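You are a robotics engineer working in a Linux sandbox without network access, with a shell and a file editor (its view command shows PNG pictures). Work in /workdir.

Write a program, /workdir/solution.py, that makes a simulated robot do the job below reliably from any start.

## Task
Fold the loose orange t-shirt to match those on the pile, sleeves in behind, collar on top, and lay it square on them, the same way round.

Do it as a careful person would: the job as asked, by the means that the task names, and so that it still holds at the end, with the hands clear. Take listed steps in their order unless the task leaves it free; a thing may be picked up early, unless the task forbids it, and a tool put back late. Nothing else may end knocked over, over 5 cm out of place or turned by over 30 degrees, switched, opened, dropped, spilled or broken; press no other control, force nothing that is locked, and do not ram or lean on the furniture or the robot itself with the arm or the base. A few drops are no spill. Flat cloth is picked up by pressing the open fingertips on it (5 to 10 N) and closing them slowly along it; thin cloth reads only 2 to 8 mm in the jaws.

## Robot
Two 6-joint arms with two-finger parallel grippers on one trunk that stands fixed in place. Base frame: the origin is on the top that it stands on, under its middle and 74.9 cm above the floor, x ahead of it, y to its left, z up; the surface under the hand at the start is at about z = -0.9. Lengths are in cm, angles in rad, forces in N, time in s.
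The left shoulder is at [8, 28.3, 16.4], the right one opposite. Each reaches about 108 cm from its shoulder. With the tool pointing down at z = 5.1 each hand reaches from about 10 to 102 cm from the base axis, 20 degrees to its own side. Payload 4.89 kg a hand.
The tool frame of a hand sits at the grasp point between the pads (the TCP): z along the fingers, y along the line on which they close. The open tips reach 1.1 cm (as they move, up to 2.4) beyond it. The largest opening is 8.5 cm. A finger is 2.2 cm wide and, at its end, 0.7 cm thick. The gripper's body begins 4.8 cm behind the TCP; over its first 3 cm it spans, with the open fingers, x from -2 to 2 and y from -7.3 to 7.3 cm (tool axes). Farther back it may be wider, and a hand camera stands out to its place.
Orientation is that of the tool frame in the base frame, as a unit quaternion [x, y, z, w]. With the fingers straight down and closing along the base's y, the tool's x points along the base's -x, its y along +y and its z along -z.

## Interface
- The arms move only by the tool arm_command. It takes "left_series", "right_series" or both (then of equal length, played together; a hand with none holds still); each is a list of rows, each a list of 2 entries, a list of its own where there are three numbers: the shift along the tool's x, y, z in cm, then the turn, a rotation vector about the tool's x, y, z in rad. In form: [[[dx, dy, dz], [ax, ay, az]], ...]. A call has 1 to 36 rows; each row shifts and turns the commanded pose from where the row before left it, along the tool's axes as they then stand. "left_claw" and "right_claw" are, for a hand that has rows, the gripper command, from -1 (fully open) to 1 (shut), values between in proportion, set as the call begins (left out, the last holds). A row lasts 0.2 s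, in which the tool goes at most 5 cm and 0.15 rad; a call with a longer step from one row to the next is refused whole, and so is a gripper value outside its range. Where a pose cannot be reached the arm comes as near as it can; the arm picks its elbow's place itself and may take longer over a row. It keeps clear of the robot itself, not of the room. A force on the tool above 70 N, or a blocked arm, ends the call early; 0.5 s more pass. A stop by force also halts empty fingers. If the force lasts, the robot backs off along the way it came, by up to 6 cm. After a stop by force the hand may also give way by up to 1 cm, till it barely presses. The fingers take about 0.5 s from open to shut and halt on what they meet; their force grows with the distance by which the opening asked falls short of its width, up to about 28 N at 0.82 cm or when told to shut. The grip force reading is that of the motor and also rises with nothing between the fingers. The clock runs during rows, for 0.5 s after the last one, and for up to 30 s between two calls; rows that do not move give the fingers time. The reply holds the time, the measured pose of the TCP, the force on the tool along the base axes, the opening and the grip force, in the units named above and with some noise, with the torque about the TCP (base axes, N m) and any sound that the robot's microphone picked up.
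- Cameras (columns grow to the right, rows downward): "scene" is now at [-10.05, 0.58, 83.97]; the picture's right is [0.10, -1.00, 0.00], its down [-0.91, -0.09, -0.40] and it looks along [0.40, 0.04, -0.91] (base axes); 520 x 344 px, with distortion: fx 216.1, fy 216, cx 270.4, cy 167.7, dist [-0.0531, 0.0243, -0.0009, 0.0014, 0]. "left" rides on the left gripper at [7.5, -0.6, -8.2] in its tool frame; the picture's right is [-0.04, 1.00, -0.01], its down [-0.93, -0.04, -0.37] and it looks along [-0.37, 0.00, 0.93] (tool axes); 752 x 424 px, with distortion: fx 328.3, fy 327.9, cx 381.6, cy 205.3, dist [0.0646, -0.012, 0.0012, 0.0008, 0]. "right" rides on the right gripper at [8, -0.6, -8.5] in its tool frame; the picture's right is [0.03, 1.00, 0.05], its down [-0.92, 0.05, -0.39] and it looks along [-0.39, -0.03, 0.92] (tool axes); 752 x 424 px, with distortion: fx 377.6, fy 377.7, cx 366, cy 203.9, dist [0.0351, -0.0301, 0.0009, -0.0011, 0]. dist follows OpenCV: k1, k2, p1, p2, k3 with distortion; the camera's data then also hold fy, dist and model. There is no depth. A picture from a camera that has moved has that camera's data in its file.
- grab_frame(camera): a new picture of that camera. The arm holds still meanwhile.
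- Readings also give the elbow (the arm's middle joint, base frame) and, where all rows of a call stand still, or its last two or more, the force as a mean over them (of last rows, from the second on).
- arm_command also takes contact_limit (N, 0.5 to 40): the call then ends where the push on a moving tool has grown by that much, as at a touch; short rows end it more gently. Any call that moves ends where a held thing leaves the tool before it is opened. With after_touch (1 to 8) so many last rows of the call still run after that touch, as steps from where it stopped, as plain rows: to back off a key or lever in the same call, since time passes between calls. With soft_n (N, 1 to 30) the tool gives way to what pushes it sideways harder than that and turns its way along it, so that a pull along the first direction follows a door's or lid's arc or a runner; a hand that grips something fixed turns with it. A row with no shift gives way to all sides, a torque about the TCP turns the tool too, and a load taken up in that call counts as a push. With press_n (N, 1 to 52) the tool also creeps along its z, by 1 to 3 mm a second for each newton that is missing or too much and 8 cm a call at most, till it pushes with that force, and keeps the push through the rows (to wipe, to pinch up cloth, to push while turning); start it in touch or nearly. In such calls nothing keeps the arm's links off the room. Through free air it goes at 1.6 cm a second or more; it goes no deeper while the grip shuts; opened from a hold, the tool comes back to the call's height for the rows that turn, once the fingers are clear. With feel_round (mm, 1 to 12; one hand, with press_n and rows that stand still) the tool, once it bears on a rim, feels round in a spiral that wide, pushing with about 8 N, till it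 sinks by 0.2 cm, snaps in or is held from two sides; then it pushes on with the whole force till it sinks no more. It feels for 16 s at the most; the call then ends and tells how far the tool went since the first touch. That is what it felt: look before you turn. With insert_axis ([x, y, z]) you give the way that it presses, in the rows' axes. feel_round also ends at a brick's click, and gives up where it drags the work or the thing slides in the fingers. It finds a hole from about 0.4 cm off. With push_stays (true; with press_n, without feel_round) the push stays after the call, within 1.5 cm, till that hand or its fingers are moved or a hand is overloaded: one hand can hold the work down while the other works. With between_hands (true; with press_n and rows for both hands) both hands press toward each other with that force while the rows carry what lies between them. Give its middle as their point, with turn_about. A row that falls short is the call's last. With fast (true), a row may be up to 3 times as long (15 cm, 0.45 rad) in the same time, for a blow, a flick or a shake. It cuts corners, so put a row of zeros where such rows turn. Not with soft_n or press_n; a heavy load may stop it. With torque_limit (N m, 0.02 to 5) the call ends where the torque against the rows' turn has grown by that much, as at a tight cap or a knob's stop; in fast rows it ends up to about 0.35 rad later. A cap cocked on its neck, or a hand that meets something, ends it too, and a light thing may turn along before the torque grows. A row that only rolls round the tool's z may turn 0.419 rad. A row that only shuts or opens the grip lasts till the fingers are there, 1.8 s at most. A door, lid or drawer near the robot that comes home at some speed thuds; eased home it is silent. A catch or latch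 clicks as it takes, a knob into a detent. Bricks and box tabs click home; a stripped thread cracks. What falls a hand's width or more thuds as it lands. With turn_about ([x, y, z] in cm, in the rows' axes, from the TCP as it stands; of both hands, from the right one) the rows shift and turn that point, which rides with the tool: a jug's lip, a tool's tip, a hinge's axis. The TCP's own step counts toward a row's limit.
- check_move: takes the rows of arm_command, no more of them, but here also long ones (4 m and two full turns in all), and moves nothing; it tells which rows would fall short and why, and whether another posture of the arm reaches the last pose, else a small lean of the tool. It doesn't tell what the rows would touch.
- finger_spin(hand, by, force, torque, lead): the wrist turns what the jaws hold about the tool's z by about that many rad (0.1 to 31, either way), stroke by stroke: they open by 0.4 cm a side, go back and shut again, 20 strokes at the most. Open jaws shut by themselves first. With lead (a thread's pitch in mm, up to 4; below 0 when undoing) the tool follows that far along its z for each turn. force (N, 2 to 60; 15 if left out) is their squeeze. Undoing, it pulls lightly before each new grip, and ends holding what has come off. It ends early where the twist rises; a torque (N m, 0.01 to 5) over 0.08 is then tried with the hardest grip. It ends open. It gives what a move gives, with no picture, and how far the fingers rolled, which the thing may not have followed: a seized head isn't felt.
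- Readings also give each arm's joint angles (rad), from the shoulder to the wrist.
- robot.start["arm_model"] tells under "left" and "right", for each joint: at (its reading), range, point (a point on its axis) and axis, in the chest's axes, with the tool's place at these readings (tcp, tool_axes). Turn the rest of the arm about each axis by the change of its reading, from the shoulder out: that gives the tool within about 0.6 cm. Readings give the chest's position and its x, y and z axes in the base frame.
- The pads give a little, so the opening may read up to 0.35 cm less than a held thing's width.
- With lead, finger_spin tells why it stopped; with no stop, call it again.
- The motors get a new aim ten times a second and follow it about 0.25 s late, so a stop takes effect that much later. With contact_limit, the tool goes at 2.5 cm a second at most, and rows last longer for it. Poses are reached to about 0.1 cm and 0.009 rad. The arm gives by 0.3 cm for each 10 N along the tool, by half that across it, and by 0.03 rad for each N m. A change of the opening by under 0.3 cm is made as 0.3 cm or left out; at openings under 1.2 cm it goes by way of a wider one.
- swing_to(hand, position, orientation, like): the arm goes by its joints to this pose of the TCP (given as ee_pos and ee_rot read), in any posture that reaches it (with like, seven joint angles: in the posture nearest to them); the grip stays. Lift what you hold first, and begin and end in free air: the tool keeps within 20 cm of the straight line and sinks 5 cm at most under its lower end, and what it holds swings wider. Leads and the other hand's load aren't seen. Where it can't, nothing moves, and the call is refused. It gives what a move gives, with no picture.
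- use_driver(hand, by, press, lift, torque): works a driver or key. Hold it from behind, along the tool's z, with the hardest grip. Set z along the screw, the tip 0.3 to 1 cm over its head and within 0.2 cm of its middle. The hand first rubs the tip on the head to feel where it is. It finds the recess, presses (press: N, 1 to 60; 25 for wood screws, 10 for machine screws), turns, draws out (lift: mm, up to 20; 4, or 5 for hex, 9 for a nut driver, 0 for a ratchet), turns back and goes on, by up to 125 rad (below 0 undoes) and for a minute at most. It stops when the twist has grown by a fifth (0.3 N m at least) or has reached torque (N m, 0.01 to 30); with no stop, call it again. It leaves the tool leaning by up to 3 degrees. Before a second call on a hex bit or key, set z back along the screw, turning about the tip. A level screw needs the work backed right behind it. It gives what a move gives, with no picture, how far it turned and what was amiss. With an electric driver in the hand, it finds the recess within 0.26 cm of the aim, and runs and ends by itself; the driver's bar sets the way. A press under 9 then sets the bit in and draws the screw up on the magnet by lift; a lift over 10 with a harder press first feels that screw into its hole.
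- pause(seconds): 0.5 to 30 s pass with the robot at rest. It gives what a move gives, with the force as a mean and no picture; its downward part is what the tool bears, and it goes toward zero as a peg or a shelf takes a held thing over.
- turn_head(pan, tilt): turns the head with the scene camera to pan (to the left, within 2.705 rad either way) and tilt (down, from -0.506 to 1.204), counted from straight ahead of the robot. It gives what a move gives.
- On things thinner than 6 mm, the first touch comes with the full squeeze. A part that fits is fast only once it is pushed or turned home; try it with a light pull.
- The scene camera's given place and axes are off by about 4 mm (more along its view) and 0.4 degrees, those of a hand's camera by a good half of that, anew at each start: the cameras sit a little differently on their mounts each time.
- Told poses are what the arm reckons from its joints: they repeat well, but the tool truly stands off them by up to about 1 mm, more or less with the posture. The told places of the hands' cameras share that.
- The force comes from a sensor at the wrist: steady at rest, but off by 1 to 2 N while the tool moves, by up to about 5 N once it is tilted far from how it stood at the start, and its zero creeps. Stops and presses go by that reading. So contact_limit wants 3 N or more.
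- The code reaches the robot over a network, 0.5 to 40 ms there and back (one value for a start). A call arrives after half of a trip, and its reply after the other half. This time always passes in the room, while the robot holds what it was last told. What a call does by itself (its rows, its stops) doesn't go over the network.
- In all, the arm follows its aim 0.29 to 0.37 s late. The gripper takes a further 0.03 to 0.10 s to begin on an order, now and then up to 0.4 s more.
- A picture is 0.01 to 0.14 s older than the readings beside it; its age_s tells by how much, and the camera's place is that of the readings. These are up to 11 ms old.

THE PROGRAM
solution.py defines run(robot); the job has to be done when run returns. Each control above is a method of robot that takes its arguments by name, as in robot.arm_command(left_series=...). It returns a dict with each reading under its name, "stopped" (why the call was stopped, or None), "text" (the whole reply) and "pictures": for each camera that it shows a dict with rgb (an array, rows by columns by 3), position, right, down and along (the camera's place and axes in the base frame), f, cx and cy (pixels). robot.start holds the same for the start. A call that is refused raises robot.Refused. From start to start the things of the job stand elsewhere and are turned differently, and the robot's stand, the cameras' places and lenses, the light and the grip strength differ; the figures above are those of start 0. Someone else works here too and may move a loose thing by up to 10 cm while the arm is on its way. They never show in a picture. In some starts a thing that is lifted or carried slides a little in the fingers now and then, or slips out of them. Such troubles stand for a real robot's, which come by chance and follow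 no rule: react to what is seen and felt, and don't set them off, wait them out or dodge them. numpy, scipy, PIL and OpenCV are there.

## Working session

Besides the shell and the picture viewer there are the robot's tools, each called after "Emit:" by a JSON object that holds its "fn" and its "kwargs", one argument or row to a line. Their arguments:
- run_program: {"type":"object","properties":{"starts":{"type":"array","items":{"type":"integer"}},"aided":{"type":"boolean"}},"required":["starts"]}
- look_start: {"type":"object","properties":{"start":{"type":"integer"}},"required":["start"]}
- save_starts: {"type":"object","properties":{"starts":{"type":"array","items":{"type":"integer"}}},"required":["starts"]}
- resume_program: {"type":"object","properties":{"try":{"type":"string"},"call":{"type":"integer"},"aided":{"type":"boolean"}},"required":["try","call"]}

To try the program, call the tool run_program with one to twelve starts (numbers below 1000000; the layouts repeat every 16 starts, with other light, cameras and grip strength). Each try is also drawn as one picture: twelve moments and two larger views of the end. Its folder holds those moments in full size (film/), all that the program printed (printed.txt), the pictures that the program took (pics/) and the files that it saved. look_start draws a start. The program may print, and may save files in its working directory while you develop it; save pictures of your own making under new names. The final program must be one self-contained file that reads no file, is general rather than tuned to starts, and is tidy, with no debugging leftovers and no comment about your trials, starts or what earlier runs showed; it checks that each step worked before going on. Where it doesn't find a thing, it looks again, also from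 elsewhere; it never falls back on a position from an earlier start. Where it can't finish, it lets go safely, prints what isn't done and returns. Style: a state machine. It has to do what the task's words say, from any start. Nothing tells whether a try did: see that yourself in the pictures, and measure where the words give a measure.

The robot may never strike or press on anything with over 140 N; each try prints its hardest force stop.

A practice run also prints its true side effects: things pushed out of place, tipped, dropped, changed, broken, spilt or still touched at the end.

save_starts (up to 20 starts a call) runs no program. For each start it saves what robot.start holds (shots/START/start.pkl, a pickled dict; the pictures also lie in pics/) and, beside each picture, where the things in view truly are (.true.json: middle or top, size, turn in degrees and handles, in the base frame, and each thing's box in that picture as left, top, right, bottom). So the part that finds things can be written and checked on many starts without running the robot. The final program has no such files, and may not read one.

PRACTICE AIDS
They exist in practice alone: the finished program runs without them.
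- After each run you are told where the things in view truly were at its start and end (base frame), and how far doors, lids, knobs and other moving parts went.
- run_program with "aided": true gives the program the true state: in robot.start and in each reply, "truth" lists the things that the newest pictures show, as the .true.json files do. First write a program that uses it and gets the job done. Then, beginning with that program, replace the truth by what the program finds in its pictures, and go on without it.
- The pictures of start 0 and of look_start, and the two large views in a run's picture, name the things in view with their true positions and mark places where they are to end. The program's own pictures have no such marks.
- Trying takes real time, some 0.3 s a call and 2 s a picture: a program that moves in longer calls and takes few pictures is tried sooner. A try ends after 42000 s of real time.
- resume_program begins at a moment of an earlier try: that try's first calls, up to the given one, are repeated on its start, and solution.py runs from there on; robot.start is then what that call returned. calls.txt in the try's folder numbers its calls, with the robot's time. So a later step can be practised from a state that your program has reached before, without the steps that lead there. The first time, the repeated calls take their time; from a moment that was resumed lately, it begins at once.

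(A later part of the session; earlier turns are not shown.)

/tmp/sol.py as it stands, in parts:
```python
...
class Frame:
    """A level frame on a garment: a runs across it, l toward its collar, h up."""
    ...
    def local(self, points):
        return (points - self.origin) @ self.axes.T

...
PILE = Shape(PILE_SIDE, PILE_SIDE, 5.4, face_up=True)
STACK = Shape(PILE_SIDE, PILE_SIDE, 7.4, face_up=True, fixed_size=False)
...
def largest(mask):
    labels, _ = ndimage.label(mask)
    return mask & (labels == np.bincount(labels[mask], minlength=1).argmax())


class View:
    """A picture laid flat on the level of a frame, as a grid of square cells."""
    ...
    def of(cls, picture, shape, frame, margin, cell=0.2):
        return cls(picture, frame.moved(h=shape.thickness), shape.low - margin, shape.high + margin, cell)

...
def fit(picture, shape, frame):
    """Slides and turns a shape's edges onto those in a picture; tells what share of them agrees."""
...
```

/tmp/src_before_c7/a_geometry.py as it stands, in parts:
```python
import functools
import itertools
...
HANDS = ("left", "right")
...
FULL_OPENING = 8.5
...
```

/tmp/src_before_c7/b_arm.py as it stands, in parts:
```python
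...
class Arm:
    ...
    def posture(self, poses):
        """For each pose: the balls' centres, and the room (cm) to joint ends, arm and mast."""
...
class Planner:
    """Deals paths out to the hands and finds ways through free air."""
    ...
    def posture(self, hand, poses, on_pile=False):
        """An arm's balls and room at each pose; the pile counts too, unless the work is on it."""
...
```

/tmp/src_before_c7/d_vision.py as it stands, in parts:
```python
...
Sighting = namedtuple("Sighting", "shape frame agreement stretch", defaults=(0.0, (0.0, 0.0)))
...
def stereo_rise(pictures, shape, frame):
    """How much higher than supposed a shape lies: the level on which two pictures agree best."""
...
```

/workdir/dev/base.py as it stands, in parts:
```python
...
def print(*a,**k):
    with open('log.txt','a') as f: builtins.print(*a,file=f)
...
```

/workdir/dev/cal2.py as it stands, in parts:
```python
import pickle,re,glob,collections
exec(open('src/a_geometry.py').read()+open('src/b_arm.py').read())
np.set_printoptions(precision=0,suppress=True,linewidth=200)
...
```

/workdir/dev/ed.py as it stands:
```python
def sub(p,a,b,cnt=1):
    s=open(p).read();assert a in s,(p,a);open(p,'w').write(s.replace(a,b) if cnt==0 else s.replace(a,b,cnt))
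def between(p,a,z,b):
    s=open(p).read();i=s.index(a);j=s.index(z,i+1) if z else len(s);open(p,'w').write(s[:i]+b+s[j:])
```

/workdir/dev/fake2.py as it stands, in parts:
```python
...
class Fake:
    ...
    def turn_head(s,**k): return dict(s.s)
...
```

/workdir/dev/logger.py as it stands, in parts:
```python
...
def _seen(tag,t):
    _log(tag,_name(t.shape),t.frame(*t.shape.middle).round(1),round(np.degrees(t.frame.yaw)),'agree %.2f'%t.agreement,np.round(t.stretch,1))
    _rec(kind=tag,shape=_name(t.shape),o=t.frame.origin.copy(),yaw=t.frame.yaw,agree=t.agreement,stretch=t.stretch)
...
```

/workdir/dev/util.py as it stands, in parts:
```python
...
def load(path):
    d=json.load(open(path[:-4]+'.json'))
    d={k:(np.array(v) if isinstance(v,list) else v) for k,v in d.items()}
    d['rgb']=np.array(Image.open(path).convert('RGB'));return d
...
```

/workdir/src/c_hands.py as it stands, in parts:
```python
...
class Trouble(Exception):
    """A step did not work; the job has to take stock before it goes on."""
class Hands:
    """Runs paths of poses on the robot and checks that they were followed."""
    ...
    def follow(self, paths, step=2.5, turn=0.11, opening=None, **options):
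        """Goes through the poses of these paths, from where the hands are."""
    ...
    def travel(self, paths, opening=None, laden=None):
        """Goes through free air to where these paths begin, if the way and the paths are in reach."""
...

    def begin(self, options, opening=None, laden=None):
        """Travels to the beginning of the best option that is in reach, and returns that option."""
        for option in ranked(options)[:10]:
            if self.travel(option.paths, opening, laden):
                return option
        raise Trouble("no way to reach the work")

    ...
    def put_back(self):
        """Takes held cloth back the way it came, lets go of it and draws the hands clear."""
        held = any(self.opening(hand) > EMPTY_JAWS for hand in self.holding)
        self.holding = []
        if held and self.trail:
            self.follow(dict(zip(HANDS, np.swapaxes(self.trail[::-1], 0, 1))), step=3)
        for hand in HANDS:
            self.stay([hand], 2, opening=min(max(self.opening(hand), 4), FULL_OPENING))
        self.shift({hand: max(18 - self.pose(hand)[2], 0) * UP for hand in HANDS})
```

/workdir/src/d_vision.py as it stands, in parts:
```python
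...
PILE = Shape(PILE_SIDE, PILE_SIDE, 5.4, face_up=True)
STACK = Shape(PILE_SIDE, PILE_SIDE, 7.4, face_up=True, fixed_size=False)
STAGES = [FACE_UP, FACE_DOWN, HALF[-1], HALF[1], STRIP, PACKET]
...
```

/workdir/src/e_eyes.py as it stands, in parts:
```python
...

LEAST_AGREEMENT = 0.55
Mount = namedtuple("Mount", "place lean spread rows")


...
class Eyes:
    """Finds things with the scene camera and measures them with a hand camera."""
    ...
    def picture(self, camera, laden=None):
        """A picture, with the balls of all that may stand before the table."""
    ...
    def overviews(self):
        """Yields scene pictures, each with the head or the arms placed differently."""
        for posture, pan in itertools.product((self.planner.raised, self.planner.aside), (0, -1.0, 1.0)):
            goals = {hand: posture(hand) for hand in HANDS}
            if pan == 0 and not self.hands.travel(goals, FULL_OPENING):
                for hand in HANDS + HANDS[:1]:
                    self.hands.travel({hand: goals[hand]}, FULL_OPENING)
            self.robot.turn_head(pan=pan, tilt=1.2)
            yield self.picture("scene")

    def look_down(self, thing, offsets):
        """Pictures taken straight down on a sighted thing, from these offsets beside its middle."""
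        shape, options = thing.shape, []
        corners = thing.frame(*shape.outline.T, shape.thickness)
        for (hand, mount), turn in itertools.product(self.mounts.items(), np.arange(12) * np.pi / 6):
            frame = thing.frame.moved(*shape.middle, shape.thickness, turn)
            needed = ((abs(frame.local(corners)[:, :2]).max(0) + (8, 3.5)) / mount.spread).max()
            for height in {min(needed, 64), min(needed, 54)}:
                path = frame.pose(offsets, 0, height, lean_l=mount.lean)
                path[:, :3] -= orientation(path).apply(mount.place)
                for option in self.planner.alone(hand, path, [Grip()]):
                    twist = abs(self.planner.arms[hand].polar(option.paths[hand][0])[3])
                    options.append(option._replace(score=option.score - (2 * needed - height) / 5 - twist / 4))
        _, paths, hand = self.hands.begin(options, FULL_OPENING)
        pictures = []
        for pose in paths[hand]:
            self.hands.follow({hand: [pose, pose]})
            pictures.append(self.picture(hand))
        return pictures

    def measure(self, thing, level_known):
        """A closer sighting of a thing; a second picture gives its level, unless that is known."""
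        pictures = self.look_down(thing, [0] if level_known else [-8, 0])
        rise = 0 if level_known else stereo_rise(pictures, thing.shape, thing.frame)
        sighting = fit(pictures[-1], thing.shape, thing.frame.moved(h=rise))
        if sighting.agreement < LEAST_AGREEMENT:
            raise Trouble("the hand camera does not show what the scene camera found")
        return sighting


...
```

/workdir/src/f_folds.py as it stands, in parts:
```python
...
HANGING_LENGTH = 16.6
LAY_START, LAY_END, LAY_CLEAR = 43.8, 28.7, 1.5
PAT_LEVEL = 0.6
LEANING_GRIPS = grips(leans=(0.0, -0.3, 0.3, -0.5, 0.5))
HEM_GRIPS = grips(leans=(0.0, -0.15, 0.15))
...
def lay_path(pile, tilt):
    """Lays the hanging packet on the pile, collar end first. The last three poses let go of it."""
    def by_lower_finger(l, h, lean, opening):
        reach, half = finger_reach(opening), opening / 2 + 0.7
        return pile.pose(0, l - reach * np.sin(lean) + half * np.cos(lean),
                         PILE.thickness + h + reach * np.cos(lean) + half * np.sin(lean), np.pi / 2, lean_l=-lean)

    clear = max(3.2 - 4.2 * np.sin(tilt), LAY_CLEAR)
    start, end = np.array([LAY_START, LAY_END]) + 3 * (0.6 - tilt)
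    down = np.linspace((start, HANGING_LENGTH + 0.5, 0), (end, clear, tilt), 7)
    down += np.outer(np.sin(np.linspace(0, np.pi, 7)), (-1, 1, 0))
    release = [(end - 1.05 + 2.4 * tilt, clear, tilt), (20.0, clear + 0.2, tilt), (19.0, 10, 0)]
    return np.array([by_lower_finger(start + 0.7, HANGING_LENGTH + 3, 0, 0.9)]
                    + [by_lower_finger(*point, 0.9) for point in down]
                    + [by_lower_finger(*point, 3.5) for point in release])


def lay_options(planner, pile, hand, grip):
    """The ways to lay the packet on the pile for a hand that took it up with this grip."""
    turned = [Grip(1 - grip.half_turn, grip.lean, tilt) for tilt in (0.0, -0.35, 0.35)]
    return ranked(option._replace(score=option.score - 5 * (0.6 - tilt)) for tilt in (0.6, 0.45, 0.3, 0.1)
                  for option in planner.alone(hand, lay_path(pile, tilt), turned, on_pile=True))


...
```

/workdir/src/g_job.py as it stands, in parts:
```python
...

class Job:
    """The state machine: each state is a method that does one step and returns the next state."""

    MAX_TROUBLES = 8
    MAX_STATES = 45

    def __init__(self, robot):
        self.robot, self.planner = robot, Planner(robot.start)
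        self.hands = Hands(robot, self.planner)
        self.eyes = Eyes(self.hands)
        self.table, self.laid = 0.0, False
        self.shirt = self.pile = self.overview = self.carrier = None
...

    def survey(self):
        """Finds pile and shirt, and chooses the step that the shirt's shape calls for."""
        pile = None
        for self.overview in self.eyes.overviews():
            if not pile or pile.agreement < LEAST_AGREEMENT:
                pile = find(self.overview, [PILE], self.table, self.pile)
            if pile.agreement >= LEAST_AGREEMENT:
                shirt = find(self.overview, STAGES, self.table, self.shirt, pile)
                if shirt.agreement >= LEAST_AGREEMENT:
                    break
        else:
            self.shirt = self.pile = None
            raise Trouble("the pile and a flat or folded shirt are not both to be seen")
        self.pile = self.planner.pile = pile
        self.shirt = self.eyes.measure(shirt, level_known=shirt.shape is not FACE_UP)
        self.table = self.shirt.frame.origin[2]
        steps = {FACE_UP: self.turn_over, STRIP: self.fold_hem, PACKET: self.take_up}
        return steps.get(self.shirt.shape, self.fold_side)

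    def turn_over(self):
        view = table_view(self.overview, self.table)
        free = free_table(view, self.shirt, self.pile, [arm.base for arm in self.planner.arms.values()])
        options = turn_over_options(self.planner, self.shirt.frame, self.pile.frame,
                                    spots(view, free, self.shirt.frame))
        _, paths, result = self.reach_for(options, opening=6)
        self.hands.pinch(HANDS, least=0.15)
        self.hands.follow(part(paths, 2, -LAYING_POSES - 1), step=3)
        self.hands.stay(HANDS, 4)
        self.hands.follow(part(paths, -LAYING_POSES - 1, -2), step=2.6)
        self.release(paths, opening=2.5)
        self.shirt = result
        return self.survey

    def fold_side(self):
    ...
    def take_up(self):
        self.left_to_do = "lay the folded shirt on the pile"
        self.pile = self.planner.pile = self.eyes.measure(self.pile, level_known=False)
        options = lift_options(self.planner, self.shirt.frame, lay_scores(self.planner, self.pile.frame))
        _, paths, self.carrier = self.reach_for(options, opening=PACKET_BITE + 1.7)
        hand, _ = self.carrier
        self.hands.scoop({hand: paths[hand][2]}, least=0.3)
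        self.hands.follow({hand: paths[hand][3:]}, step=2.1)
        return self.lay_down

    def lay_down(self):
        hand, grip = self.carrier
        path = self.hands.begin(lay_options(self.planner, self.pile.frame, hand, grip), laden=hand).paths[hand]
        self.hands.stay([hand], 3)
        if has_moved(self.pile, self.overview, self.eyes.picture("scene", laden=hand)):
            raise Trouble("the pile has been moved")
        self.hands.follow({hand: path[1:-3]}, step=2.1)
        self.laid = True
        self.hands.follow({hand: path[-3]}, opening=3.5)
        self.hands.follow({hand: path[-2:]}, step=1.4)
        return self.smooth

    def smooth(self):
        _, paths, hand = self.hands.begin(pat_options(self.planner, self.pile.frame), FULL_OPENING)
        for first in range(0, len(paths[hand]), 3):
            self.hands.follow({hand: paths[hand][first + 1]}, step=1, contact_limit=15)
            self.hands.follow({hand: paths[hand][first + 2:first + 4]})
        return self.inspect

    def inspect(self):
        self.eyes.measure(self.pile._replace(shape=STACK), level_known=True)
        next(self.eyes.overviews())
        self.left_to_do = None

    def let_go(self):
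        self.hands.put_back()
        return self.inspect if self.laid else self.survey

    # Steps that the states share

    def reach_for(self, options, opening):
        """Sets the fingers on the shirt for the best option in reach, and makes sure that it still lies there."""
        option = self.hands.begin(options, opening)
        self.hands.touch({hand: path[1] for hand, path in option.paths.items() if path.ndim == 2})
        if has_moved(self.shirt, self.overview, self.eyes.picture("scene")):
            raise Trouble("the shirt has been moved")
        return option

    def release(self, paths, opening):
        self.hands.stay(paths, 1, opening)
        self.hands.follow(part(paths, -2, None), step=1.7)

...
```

```bash
cd /workdir && cat dev/final.py dev/util.py dev/res.py dev/ed.py dev/mont.py; ls runs/024_27 2>/dev/null || ls runs | tail -30
```

```text
"""final.py RUN [starts]: last look at the stack, with the pile outline and a height map"""
import sys;sys.path.insert(0,'dev')
from stages import *
half=[(7.6,23.4),(8.3,24.5),(8.85,34),(8.85,42.8),(6.6,43.8),(5.3,44.9),(2.7,43.8),(0,43.5)]
O=np.vstack([half,np.multiply(half,(-1,1))[::-1]]);rows=[];s=10
which=int(os.environ.get('W',-1))
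for st in S:
    P=[x for x in stages(f'runs/{run}_start{st}') if x[0]['shape'] in('PILE','STACK')]
    if len(P)<2: continue
    Q=P[0][0];r,fs,T=P[which];ps=[load(f) for f in fs];z=Q['o'][2]+5.4
    h,c,im=hmap(ps,Q['o'],Q['yaw'],np.arange(z-1.5,z+5,.15),(-13,13),(20,48),s=s)
    im=local(ps[1],Q['o'],Q['yaw'],z+1.3,(-13,13),(20,48),s,g=False);im=np.uint8(np.clip(im*(190/np.median(im[90:190,50:210,0])),0,255))
    H=hcol(h,z-1,z+4.5)
    for x in (im,H): cv2.polylines(x,[np.int32(np.c_[O[:,0]+13,48-O[:,1]]*s)],True,(255,255,255))
    cv2.putText(im,str(st),(3,20),0,.7,(255,255,255),2);rows.append(np.hstack([im,H]))
    v=np.array([np.cos(Q['yaw']),np.sin(Q['yaw']),0]);A=np.array([[v[1],-v[0],0],v,[0,0,1]]);L=lambda p:((np.array(p)-Q['o'])@A.T-[0,0,5.4]).round(1).tolist()
    t=[t for t in T or [] if t['name']=='orange t-shirt']
    if t: t=t[0];print(st,'top %.1f'%(t['top_z']-z),'centre',L(t['centre']),'neck',L(t['neck']),'corners',[c[:2] for c in L(t['corners'])])
rows+=[rows[0]*0]*(-len(rows)%3)
cv2.imwrite('/tmp/f.png',np.vstack([np.hstack(rows[i:i+3]) for i in range(0,len(rows),3)])[...,::-1])
import numpy as np, cv2, json, pickle
from PIL import Image
def load(path):
    d=json.load(open(path[:-4]+'.json'))
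    d={k:(np.array(v) if isinstance(v,list) else v) for k,v in d.items()}
    d['rgb']=np.array(Image.open(path).convert('RGB'));return d
def project(p,P):
    P=np.asarray(P,float)-p['position']
    z=P@p['along'];x=P@p['right']/z;y=P@p['down']/z
    k1,k2,p1,p2,k3=p['dist'];r=x*x+y*y;g=1+k1*r+k2*r*r+k3*r**3
    u=p['f']*(x*g+2*p1*x*y+p2*(r+2*x*x))+p['cx'];v=p['fy']*(y*g+p1*(r+2*y*y)+2*p2*x*y)+p['cy']
    bad=(z<1)|(r>2.6)
    return np.where(bad,-99,u),np.where(bad,-99,v)
def top(p,z,x0=-15,x1=85,y0=-65,y1=65,s=8):
    X,Y=np.meshgrid(np.arange(x1,x0,-1/s),np.arange(y1,y0,-1/s),indexing='ij')
    u,v=project(p,np.stack([X,Y,X*0+z],-1))
    return cv2.remap(p['rgb'],u.astype('f4'),v.astype('f4'),cv2.INTER_CUBIC)
def grid(im,x0=-15,x1=85,y0=-65,y1=65,s=8,step=10):
    im=im.copy()
    for x in range(int(np.ceil(x0/step))*step,int(x1)+1,step):
        r=int((x1-x)*s);im[r:r+1,::4]=255;cv2.putText(im,str(x),(0,r),0,.4,(255,255,0))
    for y in range(int(np.ceil(y0/step))*step,int(y1)+1,step):
        c=int((y1-y)*s);im[::4,c:c+1]=255;cv2.putText(im,str(y),(c,10),0,.4,(255,255,0))
    return im
def local(p,o,yaw,z,a=(-30,30),l=(-5,50),s=14,step=5,g=True):
    v=np.array([np.cos(yaw),np.sin(yaw)]);u=np.array([v[1],-v[0]])
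    L,A=np.meshgrid(np.arange(l[1],l[0],-1/s),np.arange(a[0],a[1],1/s),indexing='ij')
    P=np.stack([o[0]+A*u[0]+L*v[0],o[1]+A*u[1]+L*v[1],A*0+z],-1)
    U,V=project(p,P);im=cv2.remap(p['rgb'],U.astype('f4'),V.astype('f4'),cv2.INTER_CUBIC)
    if g:
      for x in range(int(np.ceil(l[0]/step))*step+step,int(l[1])+1,step):
        r=int((l[1]-x)*s);im[r:r+1,::5]=255;cv2.putText(im,str(x),(0,r),0,.4,(255,255,0))
      for y in range(int(np.ceil(a[0]/step))*step,int(a[1]),step):
        c=int((y-a[0])*s);im[::5,c:c+1]=255;cv2.putText(im,str(y),(c,10),0,.4,(255,255,0))
    return im
def hmap(ps,o,yaw,zs,a=(-15,15),l=(-15,15),s=9,sig=.7):
    sc=[];ims=[]
    for z in zs:
        f=[]
        for p in ps:
            im=local(p,o,yaw,z,a,l,s,g=False);g=np.log(im.astype('f4').mean(2)+8)
            g=cv2.GaussianBlur(g,(0,0),.09*s)-cv2.GaussianBlur(g,(0,0),.45*s)
            f.append(g/np.sqrt(cv2.GaussianBlur(g*g,(0,0),.5*s)+1e-6))
        sc.append(cv2.GaussianBlur(f[0]*f[1],(0,0),sig*s));ims.append(im)
    sc=np.array(sc);k=sc.argmax(0)
    k=cv2.medianBlur(k.astype('u1'),9).astype(int)
    return np.asarray(zs)[k],np.take_along_axis(sc,k[None],0)[0],np.take_along_axis(np.array(ims),k[None,...,None],0)[0]
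def hcol(h,lo,hi): return cv2.applyColorMap(np.clip((h-lo)/(hi-lo)*255,0,255).astype('u1'),cv2.COLORMAP_TURBO)[...,::-1].copy()
"""res.py TRYDIR START experiment.py : build for resume_program; the experiment defines exp(job)"""
import sys,os,pickle
d,k,e=sys.argv[1:]
st=pickle.load(open(f'shots/{k}/start.pkl','rb'))
import numpy as np
def plain(x):
    if isinstance(x,dict): return {k:plain(v) for k,v in x.items() if k not in('rgb','text','truth')}
    return x.tolist() if isinstance(x,np.ndarray) else x
Q=[r for r in pickle.load(open(f'runs/{d}/rec.pkl','rb')) if r['kind']in('MEASURE','FIND') and r['shape']=='PILE'][-1]
open('/tmp/v.py','w').write(f'START={plain(st)!r}\nQ=Frame({Q["o"].tolist()},{Q["yaw"]})\n'+'''
def truth(s,tag=''):
    _stack_look(s);T=[r for r in _REC if r['kind']=='pic'][-1]['truth'];L=lambda p:str((Q.local(np.array(p))[...,:2]).round(1).tolist()).replace(' ','')
    t=[t for t in T if t['name']=='orange t-shirt'][0];P=[t for t in T if t['name'][0]=='f']
    print(tag,'top %.1f'%(t['top_z']-Q.origin[2]-5.4),'c',L(t['centre']),'neck',L(t['neck']),L(t['corners']),'pile',*[L(p['centre']) for p in P[:1]])
def run(robot):
    p=_Proxy(robot);now=p.start;p.start=START;s=Job(p);s.hands.reading=now
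    s.pile=s.planner.pile=Sighting(PILE,Q,1.0);_seen('MEASURE',s.pile)
    try: exp(s)
    except Exception: print(_tb.format_exc())
'''+open(e).read())
os.system('python dev/mk.py /tmp/v.py')
def sub(p,a,b,cnt=1):
    s=open(p).read();assert a in s,(p,a);open(p,'w').write(s.replace(a,b) if cnt==0 else s.replace(a,b,cnt))
def between(p,a,z,b):
    s=open(p).read();i=s.index(a);j=s.index(z,i+1) if z else len(s);open(p,'w').write(s[:i]+b+s[j:])
import sys,glob
from PIL import Image,ImageDraw
out=sys.argv[1];cols=int(sys.argv[2]);w=int(sys.argv[3]);fs=sys.argv[4:]
ims=[Image.open(f).convert('RGB') for f in fs]
h=max(int(i.height*w/i.width) for i in ims[:1])
W=Image.new('RGB',(cols*w,h*((len(ims)+cols-1)//cols)))
for k,(i,f) in enumerate(zip(ims,fs)):
    s=min(w/i.width,h/i.height);i=i.resize((int(i.width*s),int(i.height*s)),Image.LANCZOS)
    ImageDraw.Draw(i).text((3,3),f.split('/')[1]+' '+f.split('/')[-1][:-4],fill=(255,255,0))
    W.paste(i,(w*(k%cols),h*(k//cols)))
W.save(out)
021_start1
021_start11
021_start12
021_start14
021_start15
021_start2
021_start21
021_start37
021_start5
021_start6
021_start7
021_start8
022_start15
023_start15
024_start15
024_start16
024_start17
024_start20
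024_start22
024_start23
024_start26
024_start27
024_start29
024_start31
024_start6
024_start7
026_start27
027_start27
028_start27
029_start16
```

```bash
cd /workdir && cp -r src old/src_024 && cat > /tmp/e.py <<'EOF'
import sys;sys.path.insert(0,'dev')
from ed import *
F='src/f_folds.py'
sub(F,'PAT_LEVEL = 0.6\n','RELEASE_OPENINGS = [3.5, 6.0] + 5 * [FULL_OPENING]\nPAT_LEVEL = 0.6\n')
sub(F,'collar end first. The last three poses let go of it."""','collar end first, and backs the opening jaws off its crease."""')
sub(F,'+ 3 * (0.6 - tilt)','+ 2.5 * (0.6 - tilt)')
between(F,'    release = [(end - 1.05','\n\ndef lay_options','''    release = np.array([(2.4 * tilt - 1.05, 0, tilt), (2.4 * tilt - 2.3, 0.4, tilt), (-3.8, 1, tilt),
                        (-6, 3 - 2 * tilt, tilt), (-8, 4.7 - 4 * tilt, tilt), (-10, 6.4 - 6 * tilt, tilt),
                        (-11, 10, 0)]) + (end, clear, 0)
    return np.array([by_lower_finger(start + 0.7, HANGING_LENGTH + 3, 0, 0.9)]
                    + [by_lower_finger(*point, 0.9) for point in down]
                    + [by_lower_finger(*point, opening) for point, opening in zip(release, RELEASE_OPENINGS)])
''')
G='src/g_job.py'
between(G,'        self.hands.follow({hand: path[1:-3]}','        return self.smooth','''        laying, releasing = np.split(path[1:], [-len(RELEASE_OPENINGS)])
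        self.hands.follow({hand: laying}, step=2.1)
        self.laid = True
        for opening in sorted(set(RELEASE_OPENINGS)):
            self.hands.follow({hand: releasing[np.equal(RELEASE_OPENINGS, opening)]}, step=1.4, opening=opening)
''')
sub(G,'least=0.3)','least=0.6)')
EOF
python /tmp/e.py; cat dev/stages.py; cat dev/fake2.py | head -80
```

```text
"""stages.py RUN [starts]: orthophotos of each measured stage"""
import sys,glob,os;sys.path.insert(0,'dev')
from util import *
run=sys.argv[1];S=sys.argv[2:] or sorted((d.split('start')[1] for d in glob.glob(f'runs/{run}_start*')),key=int)
def stages(d):
    R=pickle.load(open(d+'/rec.pkl','rb'));out=[];k=0
    F=sorted(glob.glob(d+'/pics/*.png'))[3:]
    for r in R:
        if r['kind']=='pic': k+=1;T=r['truth']
        if r['kind']=='MEASURE': out.append((r,F[k-2:k],T))
    return out
if __name__=='__main__':
  rows=[];s=6
  for st in S:
    d=f'runs/{run}_start{st}';ims=[];Q=None;small=[]
    for r,fs,T in stages(d):
        p=load(fs[-1]);n=r['shape']
        if n.startswith('HALF'): ims.append(local(p,r['o'],r['yaw'],r['o'][2]+.8,(-27,12) if n=='HALF-' else (-12,27),(-4,50),s))
        if n=='STRIP': ims.append(local(p,r['o'],r['yaw'],r['o'][2]+1,(-12,12),(-4,50),s))
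        if n=='PACKET': small.append(local(p,r['o'],r['yaw'],r['o'][2]+2,(-13,13),(20,47),s))
        if n=='PILE':
            if Q is None: Q=r
            else: small.append(local(p,Q['o'],Q['yaw'],Q['o'][2]+7.3,(-13,13),(20,47),s))
    small=(small[:1]+small[-1:]+[np.zeros((27*s,26*s,3),'u1')]*2)[:2]
    im=np.hstack(ims+[np.vstack(small)]);W=np.zeros((54*s,90*s,3),'u1');W[:,:min(im.shape[1],90*s)]=im[:,:90*s]
    cv2.putText(W,str(st),(20,300),0,.8,(255,255,255),2);rows.append(W)
  rows+=[rows[0]*0]*(-len(rows)%3)
  cv2.imwrite('/tmp/m.png',np.vstack([np.hstack(rows[i:i+3]) for i in range(0,len(rows),3)])[...,::-1])
"""kinematic fake robot that renders the ideal shapes"""
import sys,pickle,json,os,numpy as np,cv2
sys.path.insert(0,'/workdir');sys.path.insert(0,'/workdir/dev')
os.makedirs('/tmp/fake',exist_ok=True);os.chdir('/tmp/fake');os.system('rm -f log.txt')
import solution as S
from scipy.spatial.transform import Rotation as Rot
class Fake:
    class Refused(Exception): pass
    def __init__(s,k):
        s.start=pickle.load(open(f'/workdir/shots/{k}/start.pkl','rb'));s.s=dict(s.start,stopped=None,text='head pan\n')
        s.scene,a,b=pickle.load(open('/tmp/R.pkl','rb'))[k];s.shape,s.F,s.Q=S.FACE_UP,S.Frame(*a),S.Frame(*b);s.P=S.Planner(s.start)
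        s.w={h:0. for h in S.HANDS}
    def check_move(s,**k): return dict(text='ok')
    def turn_head(s,**k): return dict(s.s)
    def arm_command(s,**k):
        for h in S.HANDS:
            if h+'_series' not in k: continue
            assert 0<len(k[h+'_series'])<=36
            p=np.array(s.s[h+'_ee_pos']);R=Rot.from_quat(s.s[h+'_ee_rot'])
            for d,a in k[h+'_series']:
                assert np.linalg.norm(d)<=5.001 and np.linalg.norm(a)<=.15,(d,a)
                p=p+R.apply(d);R=R*Rot.from_rotvec(a);s.w[h]+=S.wrap(S.pose_from(p,R.as_quat())[3]-s.w[h])
            s.s[h+'_ee_pos']=p.round(2).tolist();s.s[h+'_ee_rot']=R.as_quat().tolist();s.s[h+'_joint angles']=[0]*6+[s.w[h]*s.P.arms[h].side]
            if h+'_claw' in k: assert -1<=k[h+'_claw']<=1;s.s[h+'_gripper_width']=max(.9,(1-k[h+'_claw'])*4.25)
            n=len(k[h+'_series']);s.s[h+'_force']=[0,0,k.get('press_n',0)]
        s.s['t']+=n*.2+.5
        return dict(s.s)
    def grab_frame(s,camera):
        p=dict(s.scene if camera=='scene' else s.start['pictures'][camera])
        if camera!='scene':
            R=Rot.from_quat(s.s[camera+'_ee_rot'])*Rot.from_quat(s.start[camera+'_ee_rot']).inv()
            p['position']=s.s[camera+'_ee_pos']+R.apply(np.subtract(p['position'],s.start[camera+'_ee_pos']))
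            for k in('right','down','along'): p[k]=R.apply(p[k])
        im=np.zeros_like(p['rgb']);im[:]=(110,130,150)
        for sh,F in ((S.PILE,s.Q),(s.shape,s.F)):
            if sh is s.shape is S.PILE and F is s.Q: continue
            for poly,c in [(sh.outline,(180,90,40))]+[(S.PRINT,(60,60,80))]*sh.face_up:
                cv2.fillPoly(im,[np.int32(np.stack(S.project(p,F(*poly.T,sh.thickness)),1)*16)],c,cv2.LINE_AA,4)
        p['rgb']=im;return dict(s.s,pictures={camera:p})
r=Fake(int(sys.argv[1]))
def after(name,f):
    g=getattr(S.Job,name)
    def h(s):
        x=g(s);f(s);return x
    h.__name__=name;setattr(S.Job,name,h)
def put(sh,F): r.shape,r.F=sh,F
after('turn_over',lambda j:put(j.shirt.shape,j.shirt.frame));after('fold_side',lambda j:put(S.STRIP,r.F));after('fold_hem',lambda j:put(S.PACKET,r.F));after('lay_down',lambda j:put(S.PILE,r.Q.moved(h=2.2)))
S.run(r);print('t',r.s['t'])
```

```bash
cd /workdir && cat src/*.py > /tmp/sol.py && cat > dev/insp.py <<'EOF'
import sys,glob,pickle;sys.path[:0]=['dev','/tmp']
import numpy as np, sol as S
from util import load
from scipy import ndimage
for run in sys.argv[1:]:
  for d in sorted(glob.glob(f'runs/{run}_start*')):
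    R=pickle.load(open(d+'/rec.pkl','rb'))
    Q=[r for r in R if r['kind']=='MEASURE' and r['shape']=='PILE']
    if not Q or not [r for r in R if r['kind']=='MEASURE' and r['shape']=='STACK']: continue
    Q=S.Frame(Q[0]['o'],Q[0]['yaw']);P=[r for r in R if r['kind']=='pic'];F=sorted(glob.glob(d+'/pics/*.png'))[3:]
    k=max(i for i,r in enumerate(P) if r['cam']!='scene');p=load(F[k]);p['robot']=np.zeros((0,4))
    t=[t for t in P[k]['truth'] if t['name']=='orange t-shirt'][0]
    v=S.View.of(p,S.STACK,Q,7);c=S.largest(ndimage.binary_opening(v.orange,iterations=2));X=np.c_[v.a[c],v.l[c]]
    s=S.fit(p,S.STACK,Q)
    print(d[5:].ljust(13),'truth',Q.local(np.array(t['centre']))[:2].round(1),'over',(S.PILE.low-X.min(0)).round(1),(X.max(0)-S.PILE.high).round(1),'agree %.2f'%s.agreement,'off',(Q.local(s.frame(*(S.STACK.middle+[0,s.stretch[1]/2])))[:2]-S.STACK.middle).round(1),'yaw %.0f'%np.degrees(s.frame.yaw-Q.yaw),s.stretch.round(1))
EOF
python dev/insp.py 020 021 024
```

```text
020_start0    truth [-0.  32.8] over [0.  0.6] [-0.1  1.1] agree 0.99 off [0.1 1.2] yaw -1 [-0.2 -0.7]
020_start1    truth [-0.5 31.9] over [0.2 0.8] [-0.3 -0.1] agree 0.99 off [-0.2  0.5] yaw 2 [-0.7 -1.2]
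020_start10   truth [ 0.3 33.1] over [-0.2  0.2] [0.1 0.9] agree 0.99 off [0.2 1.3] yaw 4 [-0.3 -0.9]
020_start11   truth [-0.3 32.4] over [0.2 0.4] [-0.3  0.3] agree 0.92 off [0.1 0.9] yaw 3 [-0.9 -1.6]
020_start13   truth [-0.2 31.9] over [-0.6  1.2] [ 0.1 -0.5] agree 0.97 off [0.5 0. ] yaw 2 [-0.3 -1.2]
020_start14   truth [ 0.1 32.9] over [-0.2 -0.2] [-0.3  0.9] agree 0.99 off [-0.2  1.4] yaw -0 [-0.6 -1.1]
020_start15   truth [-0.3 32.6] over [0. 0.] [0.3 0.1] agree 1.00 off [-0.4  0.5] yaw 3 [-0.4 -1.1]
020_start4    truth [ 0.2 32.6] over [-0.2  0. ] [-0.3  0.5] agree 0.99 off [0.1 0.9] yaw -1 [-0.5 -1.2]
020_start5    truth [ 0.2 28.5] over [-0.2  3.4] [ 0.1 -1.5] agree 0.98 off [ 0.3 -2.2] yaw 1 [-0.3  2.1]
020_start6    truth [-1.1 31.1] over [0.6 2.4] [-0.5  0.1] agree 1.00 off [-0.6 -0. ] yaw -4 [-0.3 -0.4]
020_start7    truth [-0.8 31.1] over [0.2 1.8] [-0.9 -1.1] agree 1.00 off [-0.8 -0.7] yaw -3 [-0.9 -1.1]
020_start9    truth [ 0.1 33. ] over [-0.2 -0.8] [-0.5  0.7] agree 0.99 off [-0.   1.5] yaw 1 [-0.7 -2.1]
021_start1    truth [-0.4 31.8] over [0.  0.8] [-0.1  0.3] agree 1.00 off [-0.2  0.3] yaw 3 [-0.3 -0.9]
021_start11   truth [-0.5 33.2] over [-0.2 -0.2] [-0.7  0.9] agree 0.99 off [-0.2  1.3] yaw 1 [-0.9 -1.5]
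021_start12   truth [-0.5 32.8] over [0.  0.2] [-0.3  0.7] agree 1.00 off [-0.1  1.5] yaw 2 [-0.6 -1.2]
021_start14   truth [-0.2 33.5] over [ 0.  -0.4] [-0.5  1.3] agree 0.97 off [-0.2  2.1] yaw 1 [-0.5 -1.6]
021_start15   truth [-0.3 34.2] over [ 0.4 -0.2] [0.9 3.1] agree 0.94 off [-0.5  3.2] yaw 8 [-0.2 -2.2]
021_start2    truth [-0.2 33.9] over [-0.2 -0.8] [0.7 1.7] agree 0.98 off [0.6 2. ] yaw 3 [ 0.5 -0.6]
021_start21   truth [ 0.2 33.9] over [ 0.4 -0.8] [0.3 1.5] agree 0.97 off [0.1 1.9] yaw 3 [ 0.5 -0.9]
021_start37   truth [-0.3 34.2] over [-0.2 -0.8] [-0.5  1.5] agree 0.98 off [-0.2  2.5] yaw -1 [-0.6 -1.9]
021_start5    truth [-0.4 33. ] over [-0.2 -0.2] [-0.3  1.1] agree 0.99 off [-0.2  1.4] yaw 0 [-0.5 -0.8]
021_start6    truth [ 0.2 32.7] over [0.2 1. ] [0.1 2.9] agree 0.98 off [0.2 2.4] yaw -1 [ 0.  -1.3]
021_start7    truth [-1.  33.4] over [ 0.8 -0.2] [-0.5  1.1] agree 0.98 off [-0.8  1.6] yaw -2 [ 0.1 -1.5]
021_start8    truth [-0.3 33.2] over [ 0.2 -0.2] [0.1 1.1] agree 0.99 off [-0.1  1.8] yaw -1 [-0.2 -1.3]
024_start15   truth [-0.1 32.9] over [-0.4  0. ] [0.3 0.7] agree 0.99 off [0.  1.2] yaw 5 [-0.6 -1.5]
024_start16   truth [-0.4 32.1] over [0.4 1. ] [-0.3 -0.7] agree 1.00 off [-0.3 -0.2] yaw 0 [-0.3 -1. ]
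024_start17   truth [-0.2 33.9] over [-0.4 -0.6] [-0.3  1.5] agree 0.99 off [0.  2.7] yaw -0 [-0.5 -2. ]
024_start20   truth [ 0.4 33.3] over [-0.2  0. ] [0.1 1.1] agree 0.96 off [-0.  2.] yaw 0 [-0.4 -1.7]
024_start22   truth [-0.7 33.1] over [0.6 0. ] [-0.7  0.7] agree 1.00 off [-0.5  1.2] yaw -0 [-0.2 -1. ]
024_start23   truth [-0.4 33.9] over [ 0.  -0.2] [-0.5  1.7] agree 0.99 off [-0.3  2.7] yaw 0 [-0.3 -1.8]
024_start26   truth [-0.3 32.4] over [0.  0.6] [0.5 0.1] agree 1.00 off [-0.   0.3] yaw 5 [-0.1 -0.9]
024_start27   truth [ 0.5 25.7] over [-0.4  4.4] [ 0.5 -1.1] agree 0.83 off [ 0.3 -2.6] yaw 3 [-0.9  3.5]
024_start29   truth [ 0.3 32.7] over [ 0.  -0.2] [0.5 0.5] agree 0.99 off [0.2 1. ] yaw 5 [-0.2 -1.7]
024_start31   truth [-0.2 32.7] over [0.  0.4] [-0.3  0.3] agree 1.00 off [-0.2  0.8] yaw -1 [-0.5 -0.6]
024_start6    truth [-0.2 33.4] over [ 0.2 -0.4] [0.3 1.7] agree 0.99 off [0.1 2.3] yaw 4 [-0.2 -0.9]
024_start7    truth [-0.4 32.9] over [0.4 0.4] [-0.7  1.1] agree 1.00 off [-0.4  1.7] yaw -3 [-0.8 -1.2]
```

```bash
cd /workdir && cat > /tmp/e.py <<'EOF'
import sys;sys.path.insert(0,'dev')
from ed import *
G='src/g_job.py'
between(G,'    MAX_TROUBLES = 8','    def survey','''    MAX_ROUNDS = 14

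    def __init__(self, robot):
        self.robot, self.planner = robot, Planner(robot.start)
        self.hands = Hands(robot, self.planner)
        self.eyes = Eyes(self.hands)
        self.table, self.rounds, self.laid = 0.0, 0, False
        self.shirt = self.pile = self.overview = self.carrier = None
        self.left_to_do = "fold the shirt and lay it on the pile"

    def run(self):
        after_trouble = {self.let_go: self.take_stock, self.stand_clear: None}
        state = self.take_stock
        while state:
            try:
                state = state()
            except (Trouble, self.robot.Refused) as trouble:
                print(f"{state.__name__}: {trouble}")
                state = after_trouble.get(state, self.let_go)
        print(f"Not done: {self.left_to_do}." if self.left_to_do else "The shirt lies folded on the pile.")

    # States

    def take_stock(self):
        self.rounds += 1
        if self.rounds > self.MAX_ROUNDS:
            return self.stand_clear
        return self.inspect if self.laid else self.survey

''')
between(G,'    def inspect','    # Steps that','''    def inspect(self):
        """Checks that the pile has grown by a shirt that lies square on it, the same way round."""
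        pile = self.pile.frame
        pictures = self.eyes.look_down(Sighting(STACK, pile), STEREO_OFFSETS)
        if STACK.thickness + stereo_rise(pictures, STACK, pile) < PILE.thickness + 0.7:
            self.laid = False
            raise Trouble("the pile has not grown")
        top, excess = fit(pictures[-1], STACK, pile), overhang(pictures[-1], pile)
        turn = abs(top.frame.yaw - pile.yaw)
        print(f"The shirt is turned by {np.degrees(turn):.0f} degrees and overhangs the pile by {excess:.1f} cm.")
        square = top.agreement > 0.85 and turn < 0.17 and excess < EDGE_TOLERANCE
        self.left_to_do = None if square else "set the shirt square on the pile"
        return self.stand_clear

    def let_go(self):
        self.hands.put_back()
        return self.take_stock

    def stand_clear(self):
        self.hands.park(self.planner.raised)

''')
s=open(G).read()
s=s.replace('        return self.survey\n','        return self.take_stock\n').replace('        return self.inspect\n','        return self.take_stock\n')
s=s.replace('class Job:','EDGE_TOLERANCE = 2.5\n\n\nclass Job:')
open(G,'w').write(s)
E='src/e_eyes.py'
between(E,'        for posture, pan in itertools.product(','    def look_down','''        for posture in (self.planner.raised, self.planner.aside):
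            self.hands.park(posture)
            for pan in (0, -1.0, 1.0):
                self.robot.turn_head(pan=pan, tilt=1.2)
                yield self.picture("scene")

''')
sub(E,'else [-8, 0])','else STEREO_OFFSETS)')
sub(E,'LEAST_AGREEMENT = 0.55\n','LEAST_AGREEMENT = 0.55\nSTEREO_OFFSETS = [-8, 0]\n')
open(E,'a').write('''

def overhang(picture, pile):
    """How far the cloth on a pile stands out beyond the pile's sides, seen from above."""
    view = View.of(picture, STACK, pile, 7)
    cloth = largest(ndimage.binary_opening(view.orange, iterations=2))
    places = np.c_[view.a[cloth], view.l[cloth]]
    return np.maximum(PILE.low - places, places - PILE.high).max(initial=0)
''')
C='src/c_hands.py'
sub(C,'    def begin(self','''    def park(self, posture):
        """Takes both open hands to a resting posture: together, or else one after the other."""
        goals = {hand: posture(hand) for hand in HANDS}
        if not self.travel(goals, FULL_OPENING):
            for hand in HANDS + HANDS[:1]:
                self.travel({hand: goals[hand]}, FULL_OPENING)

    def begin(self''')
sub(C,'''            self.follow(dict(zip(HANDS, np.swapaxes(self.trail[::-1], 0, 1))), step=3)
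''','''            with contextlib.suppress(Trouble):
                self.follow(dict(zip(HANDS, np.swapaxes(self.trail[::-1], 0, 1))), step=3)
''')
sub('src/a_geometry.py','import functools','import contextlib\nimport functools')
sub('src/d_vision.py','PILE_SIDE, 7.4,','PILE_SIDE, 7.5,')
EOF
python /tmp/e.py; cat > dev/v30.py <<'EOF'
_ins=Job.inspect
def inspect(s):
    r=_ins(s);_seen('MEASURE',Sighting(STACK,s.pile.frame));return r
Job.inspect=inspect
Job.MAX_ROUNDS=8
EOF
python dev/mk.py dev/v30.py; for k in 0 11 13 15; do python dev/fake2.py $k; done; grep -n "BEGIN" /tmp/fake/log.txt | cut -c1-120
```

```text
The shirt is turned by 0 degrees and overhangs the pile by 0.0 cm.
The shirt lies folded on the pile.
t 187.79999999999998
The shirt is turned by 0 degrees and overhangs the pile by 0.0 cm.
The shirt lies folded on the pile.
t 216.0999999999998
The shirt is turned by 0 degrees and overhangs the pile by 0.0 cm.
The shirt lies folded on the pile.
t 223.99999999999983
The shirt is turned by 0 degrees and overhangs the pile by 0.0 cm.
The shirt lies folded on the pile.
t 193.5999999999999
8:[   1] BEGIN -12.7 {'left': [[0.53, 0.19, 0.11], [0.53, 0.19, 0.11]]}
17:[  19] BEGIN -7.5 {'left': [[-2.62, 0.0, 0.0], [-2.22, 0.4, -0.3]], 'right': [[0.52, 0.26, 0.15], [0.92, 0.58, -0.06]
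38:[  19] BEGIN -6.9 {'left': [[-0.65, 0.17, -0.13], [-0.65, 0.17, -0.13]]}
47:[  19] BEGIN 4.0 {'left': [[-2.22, 0.0, 0.0], [-2.22, 0.48, -0.36]], 'right': [[0.92, 0.0, 0.0], [0.92, 0.48, -0.36]]
66:[  20] BEGIN -2.7 {'left': [[-0.64, 0.17, -0.13], [-0.64, 0.17, -0.13]]}
75:[  20] BEGIN 4.3 {'left': [[-0.65, -0.19, 0.24], [-0.65, -0.54, -0.22]], 'right': [[2.49, 0.29, -0.12], [2.49, -0.06,
98:[  20] BEGIN -2.5 {'left': [[-0.64, 0.17, -0.13], [-0.64, 0.17, -0.13]]}
106:[  20] BEGIN -2.6 {'left': [[-1.35, 0.05, -0.21], [-1.35, 0.05, -0.21]]}
114:[  21] BEGIN 3.5 {'left': [[-0.65, 0.07, 0.1], [-0.65, 0.0, 0.0]]}
129:[  21] BEGIN 3.5 {'left': [[1.79, -0.2, -0.05], [1.79, 0.57, 0.13]]}
138:[  21] BEGIN -2.6 {'left': [[-1.35, 0.11, -0.49], [-1.35, 0.11, -0.49]]}
162:[  21] BEGIN -2.6 {'left': [[-1.35, 0.05, -0.21], [-1.35, 0.05, -0.21]]}
```

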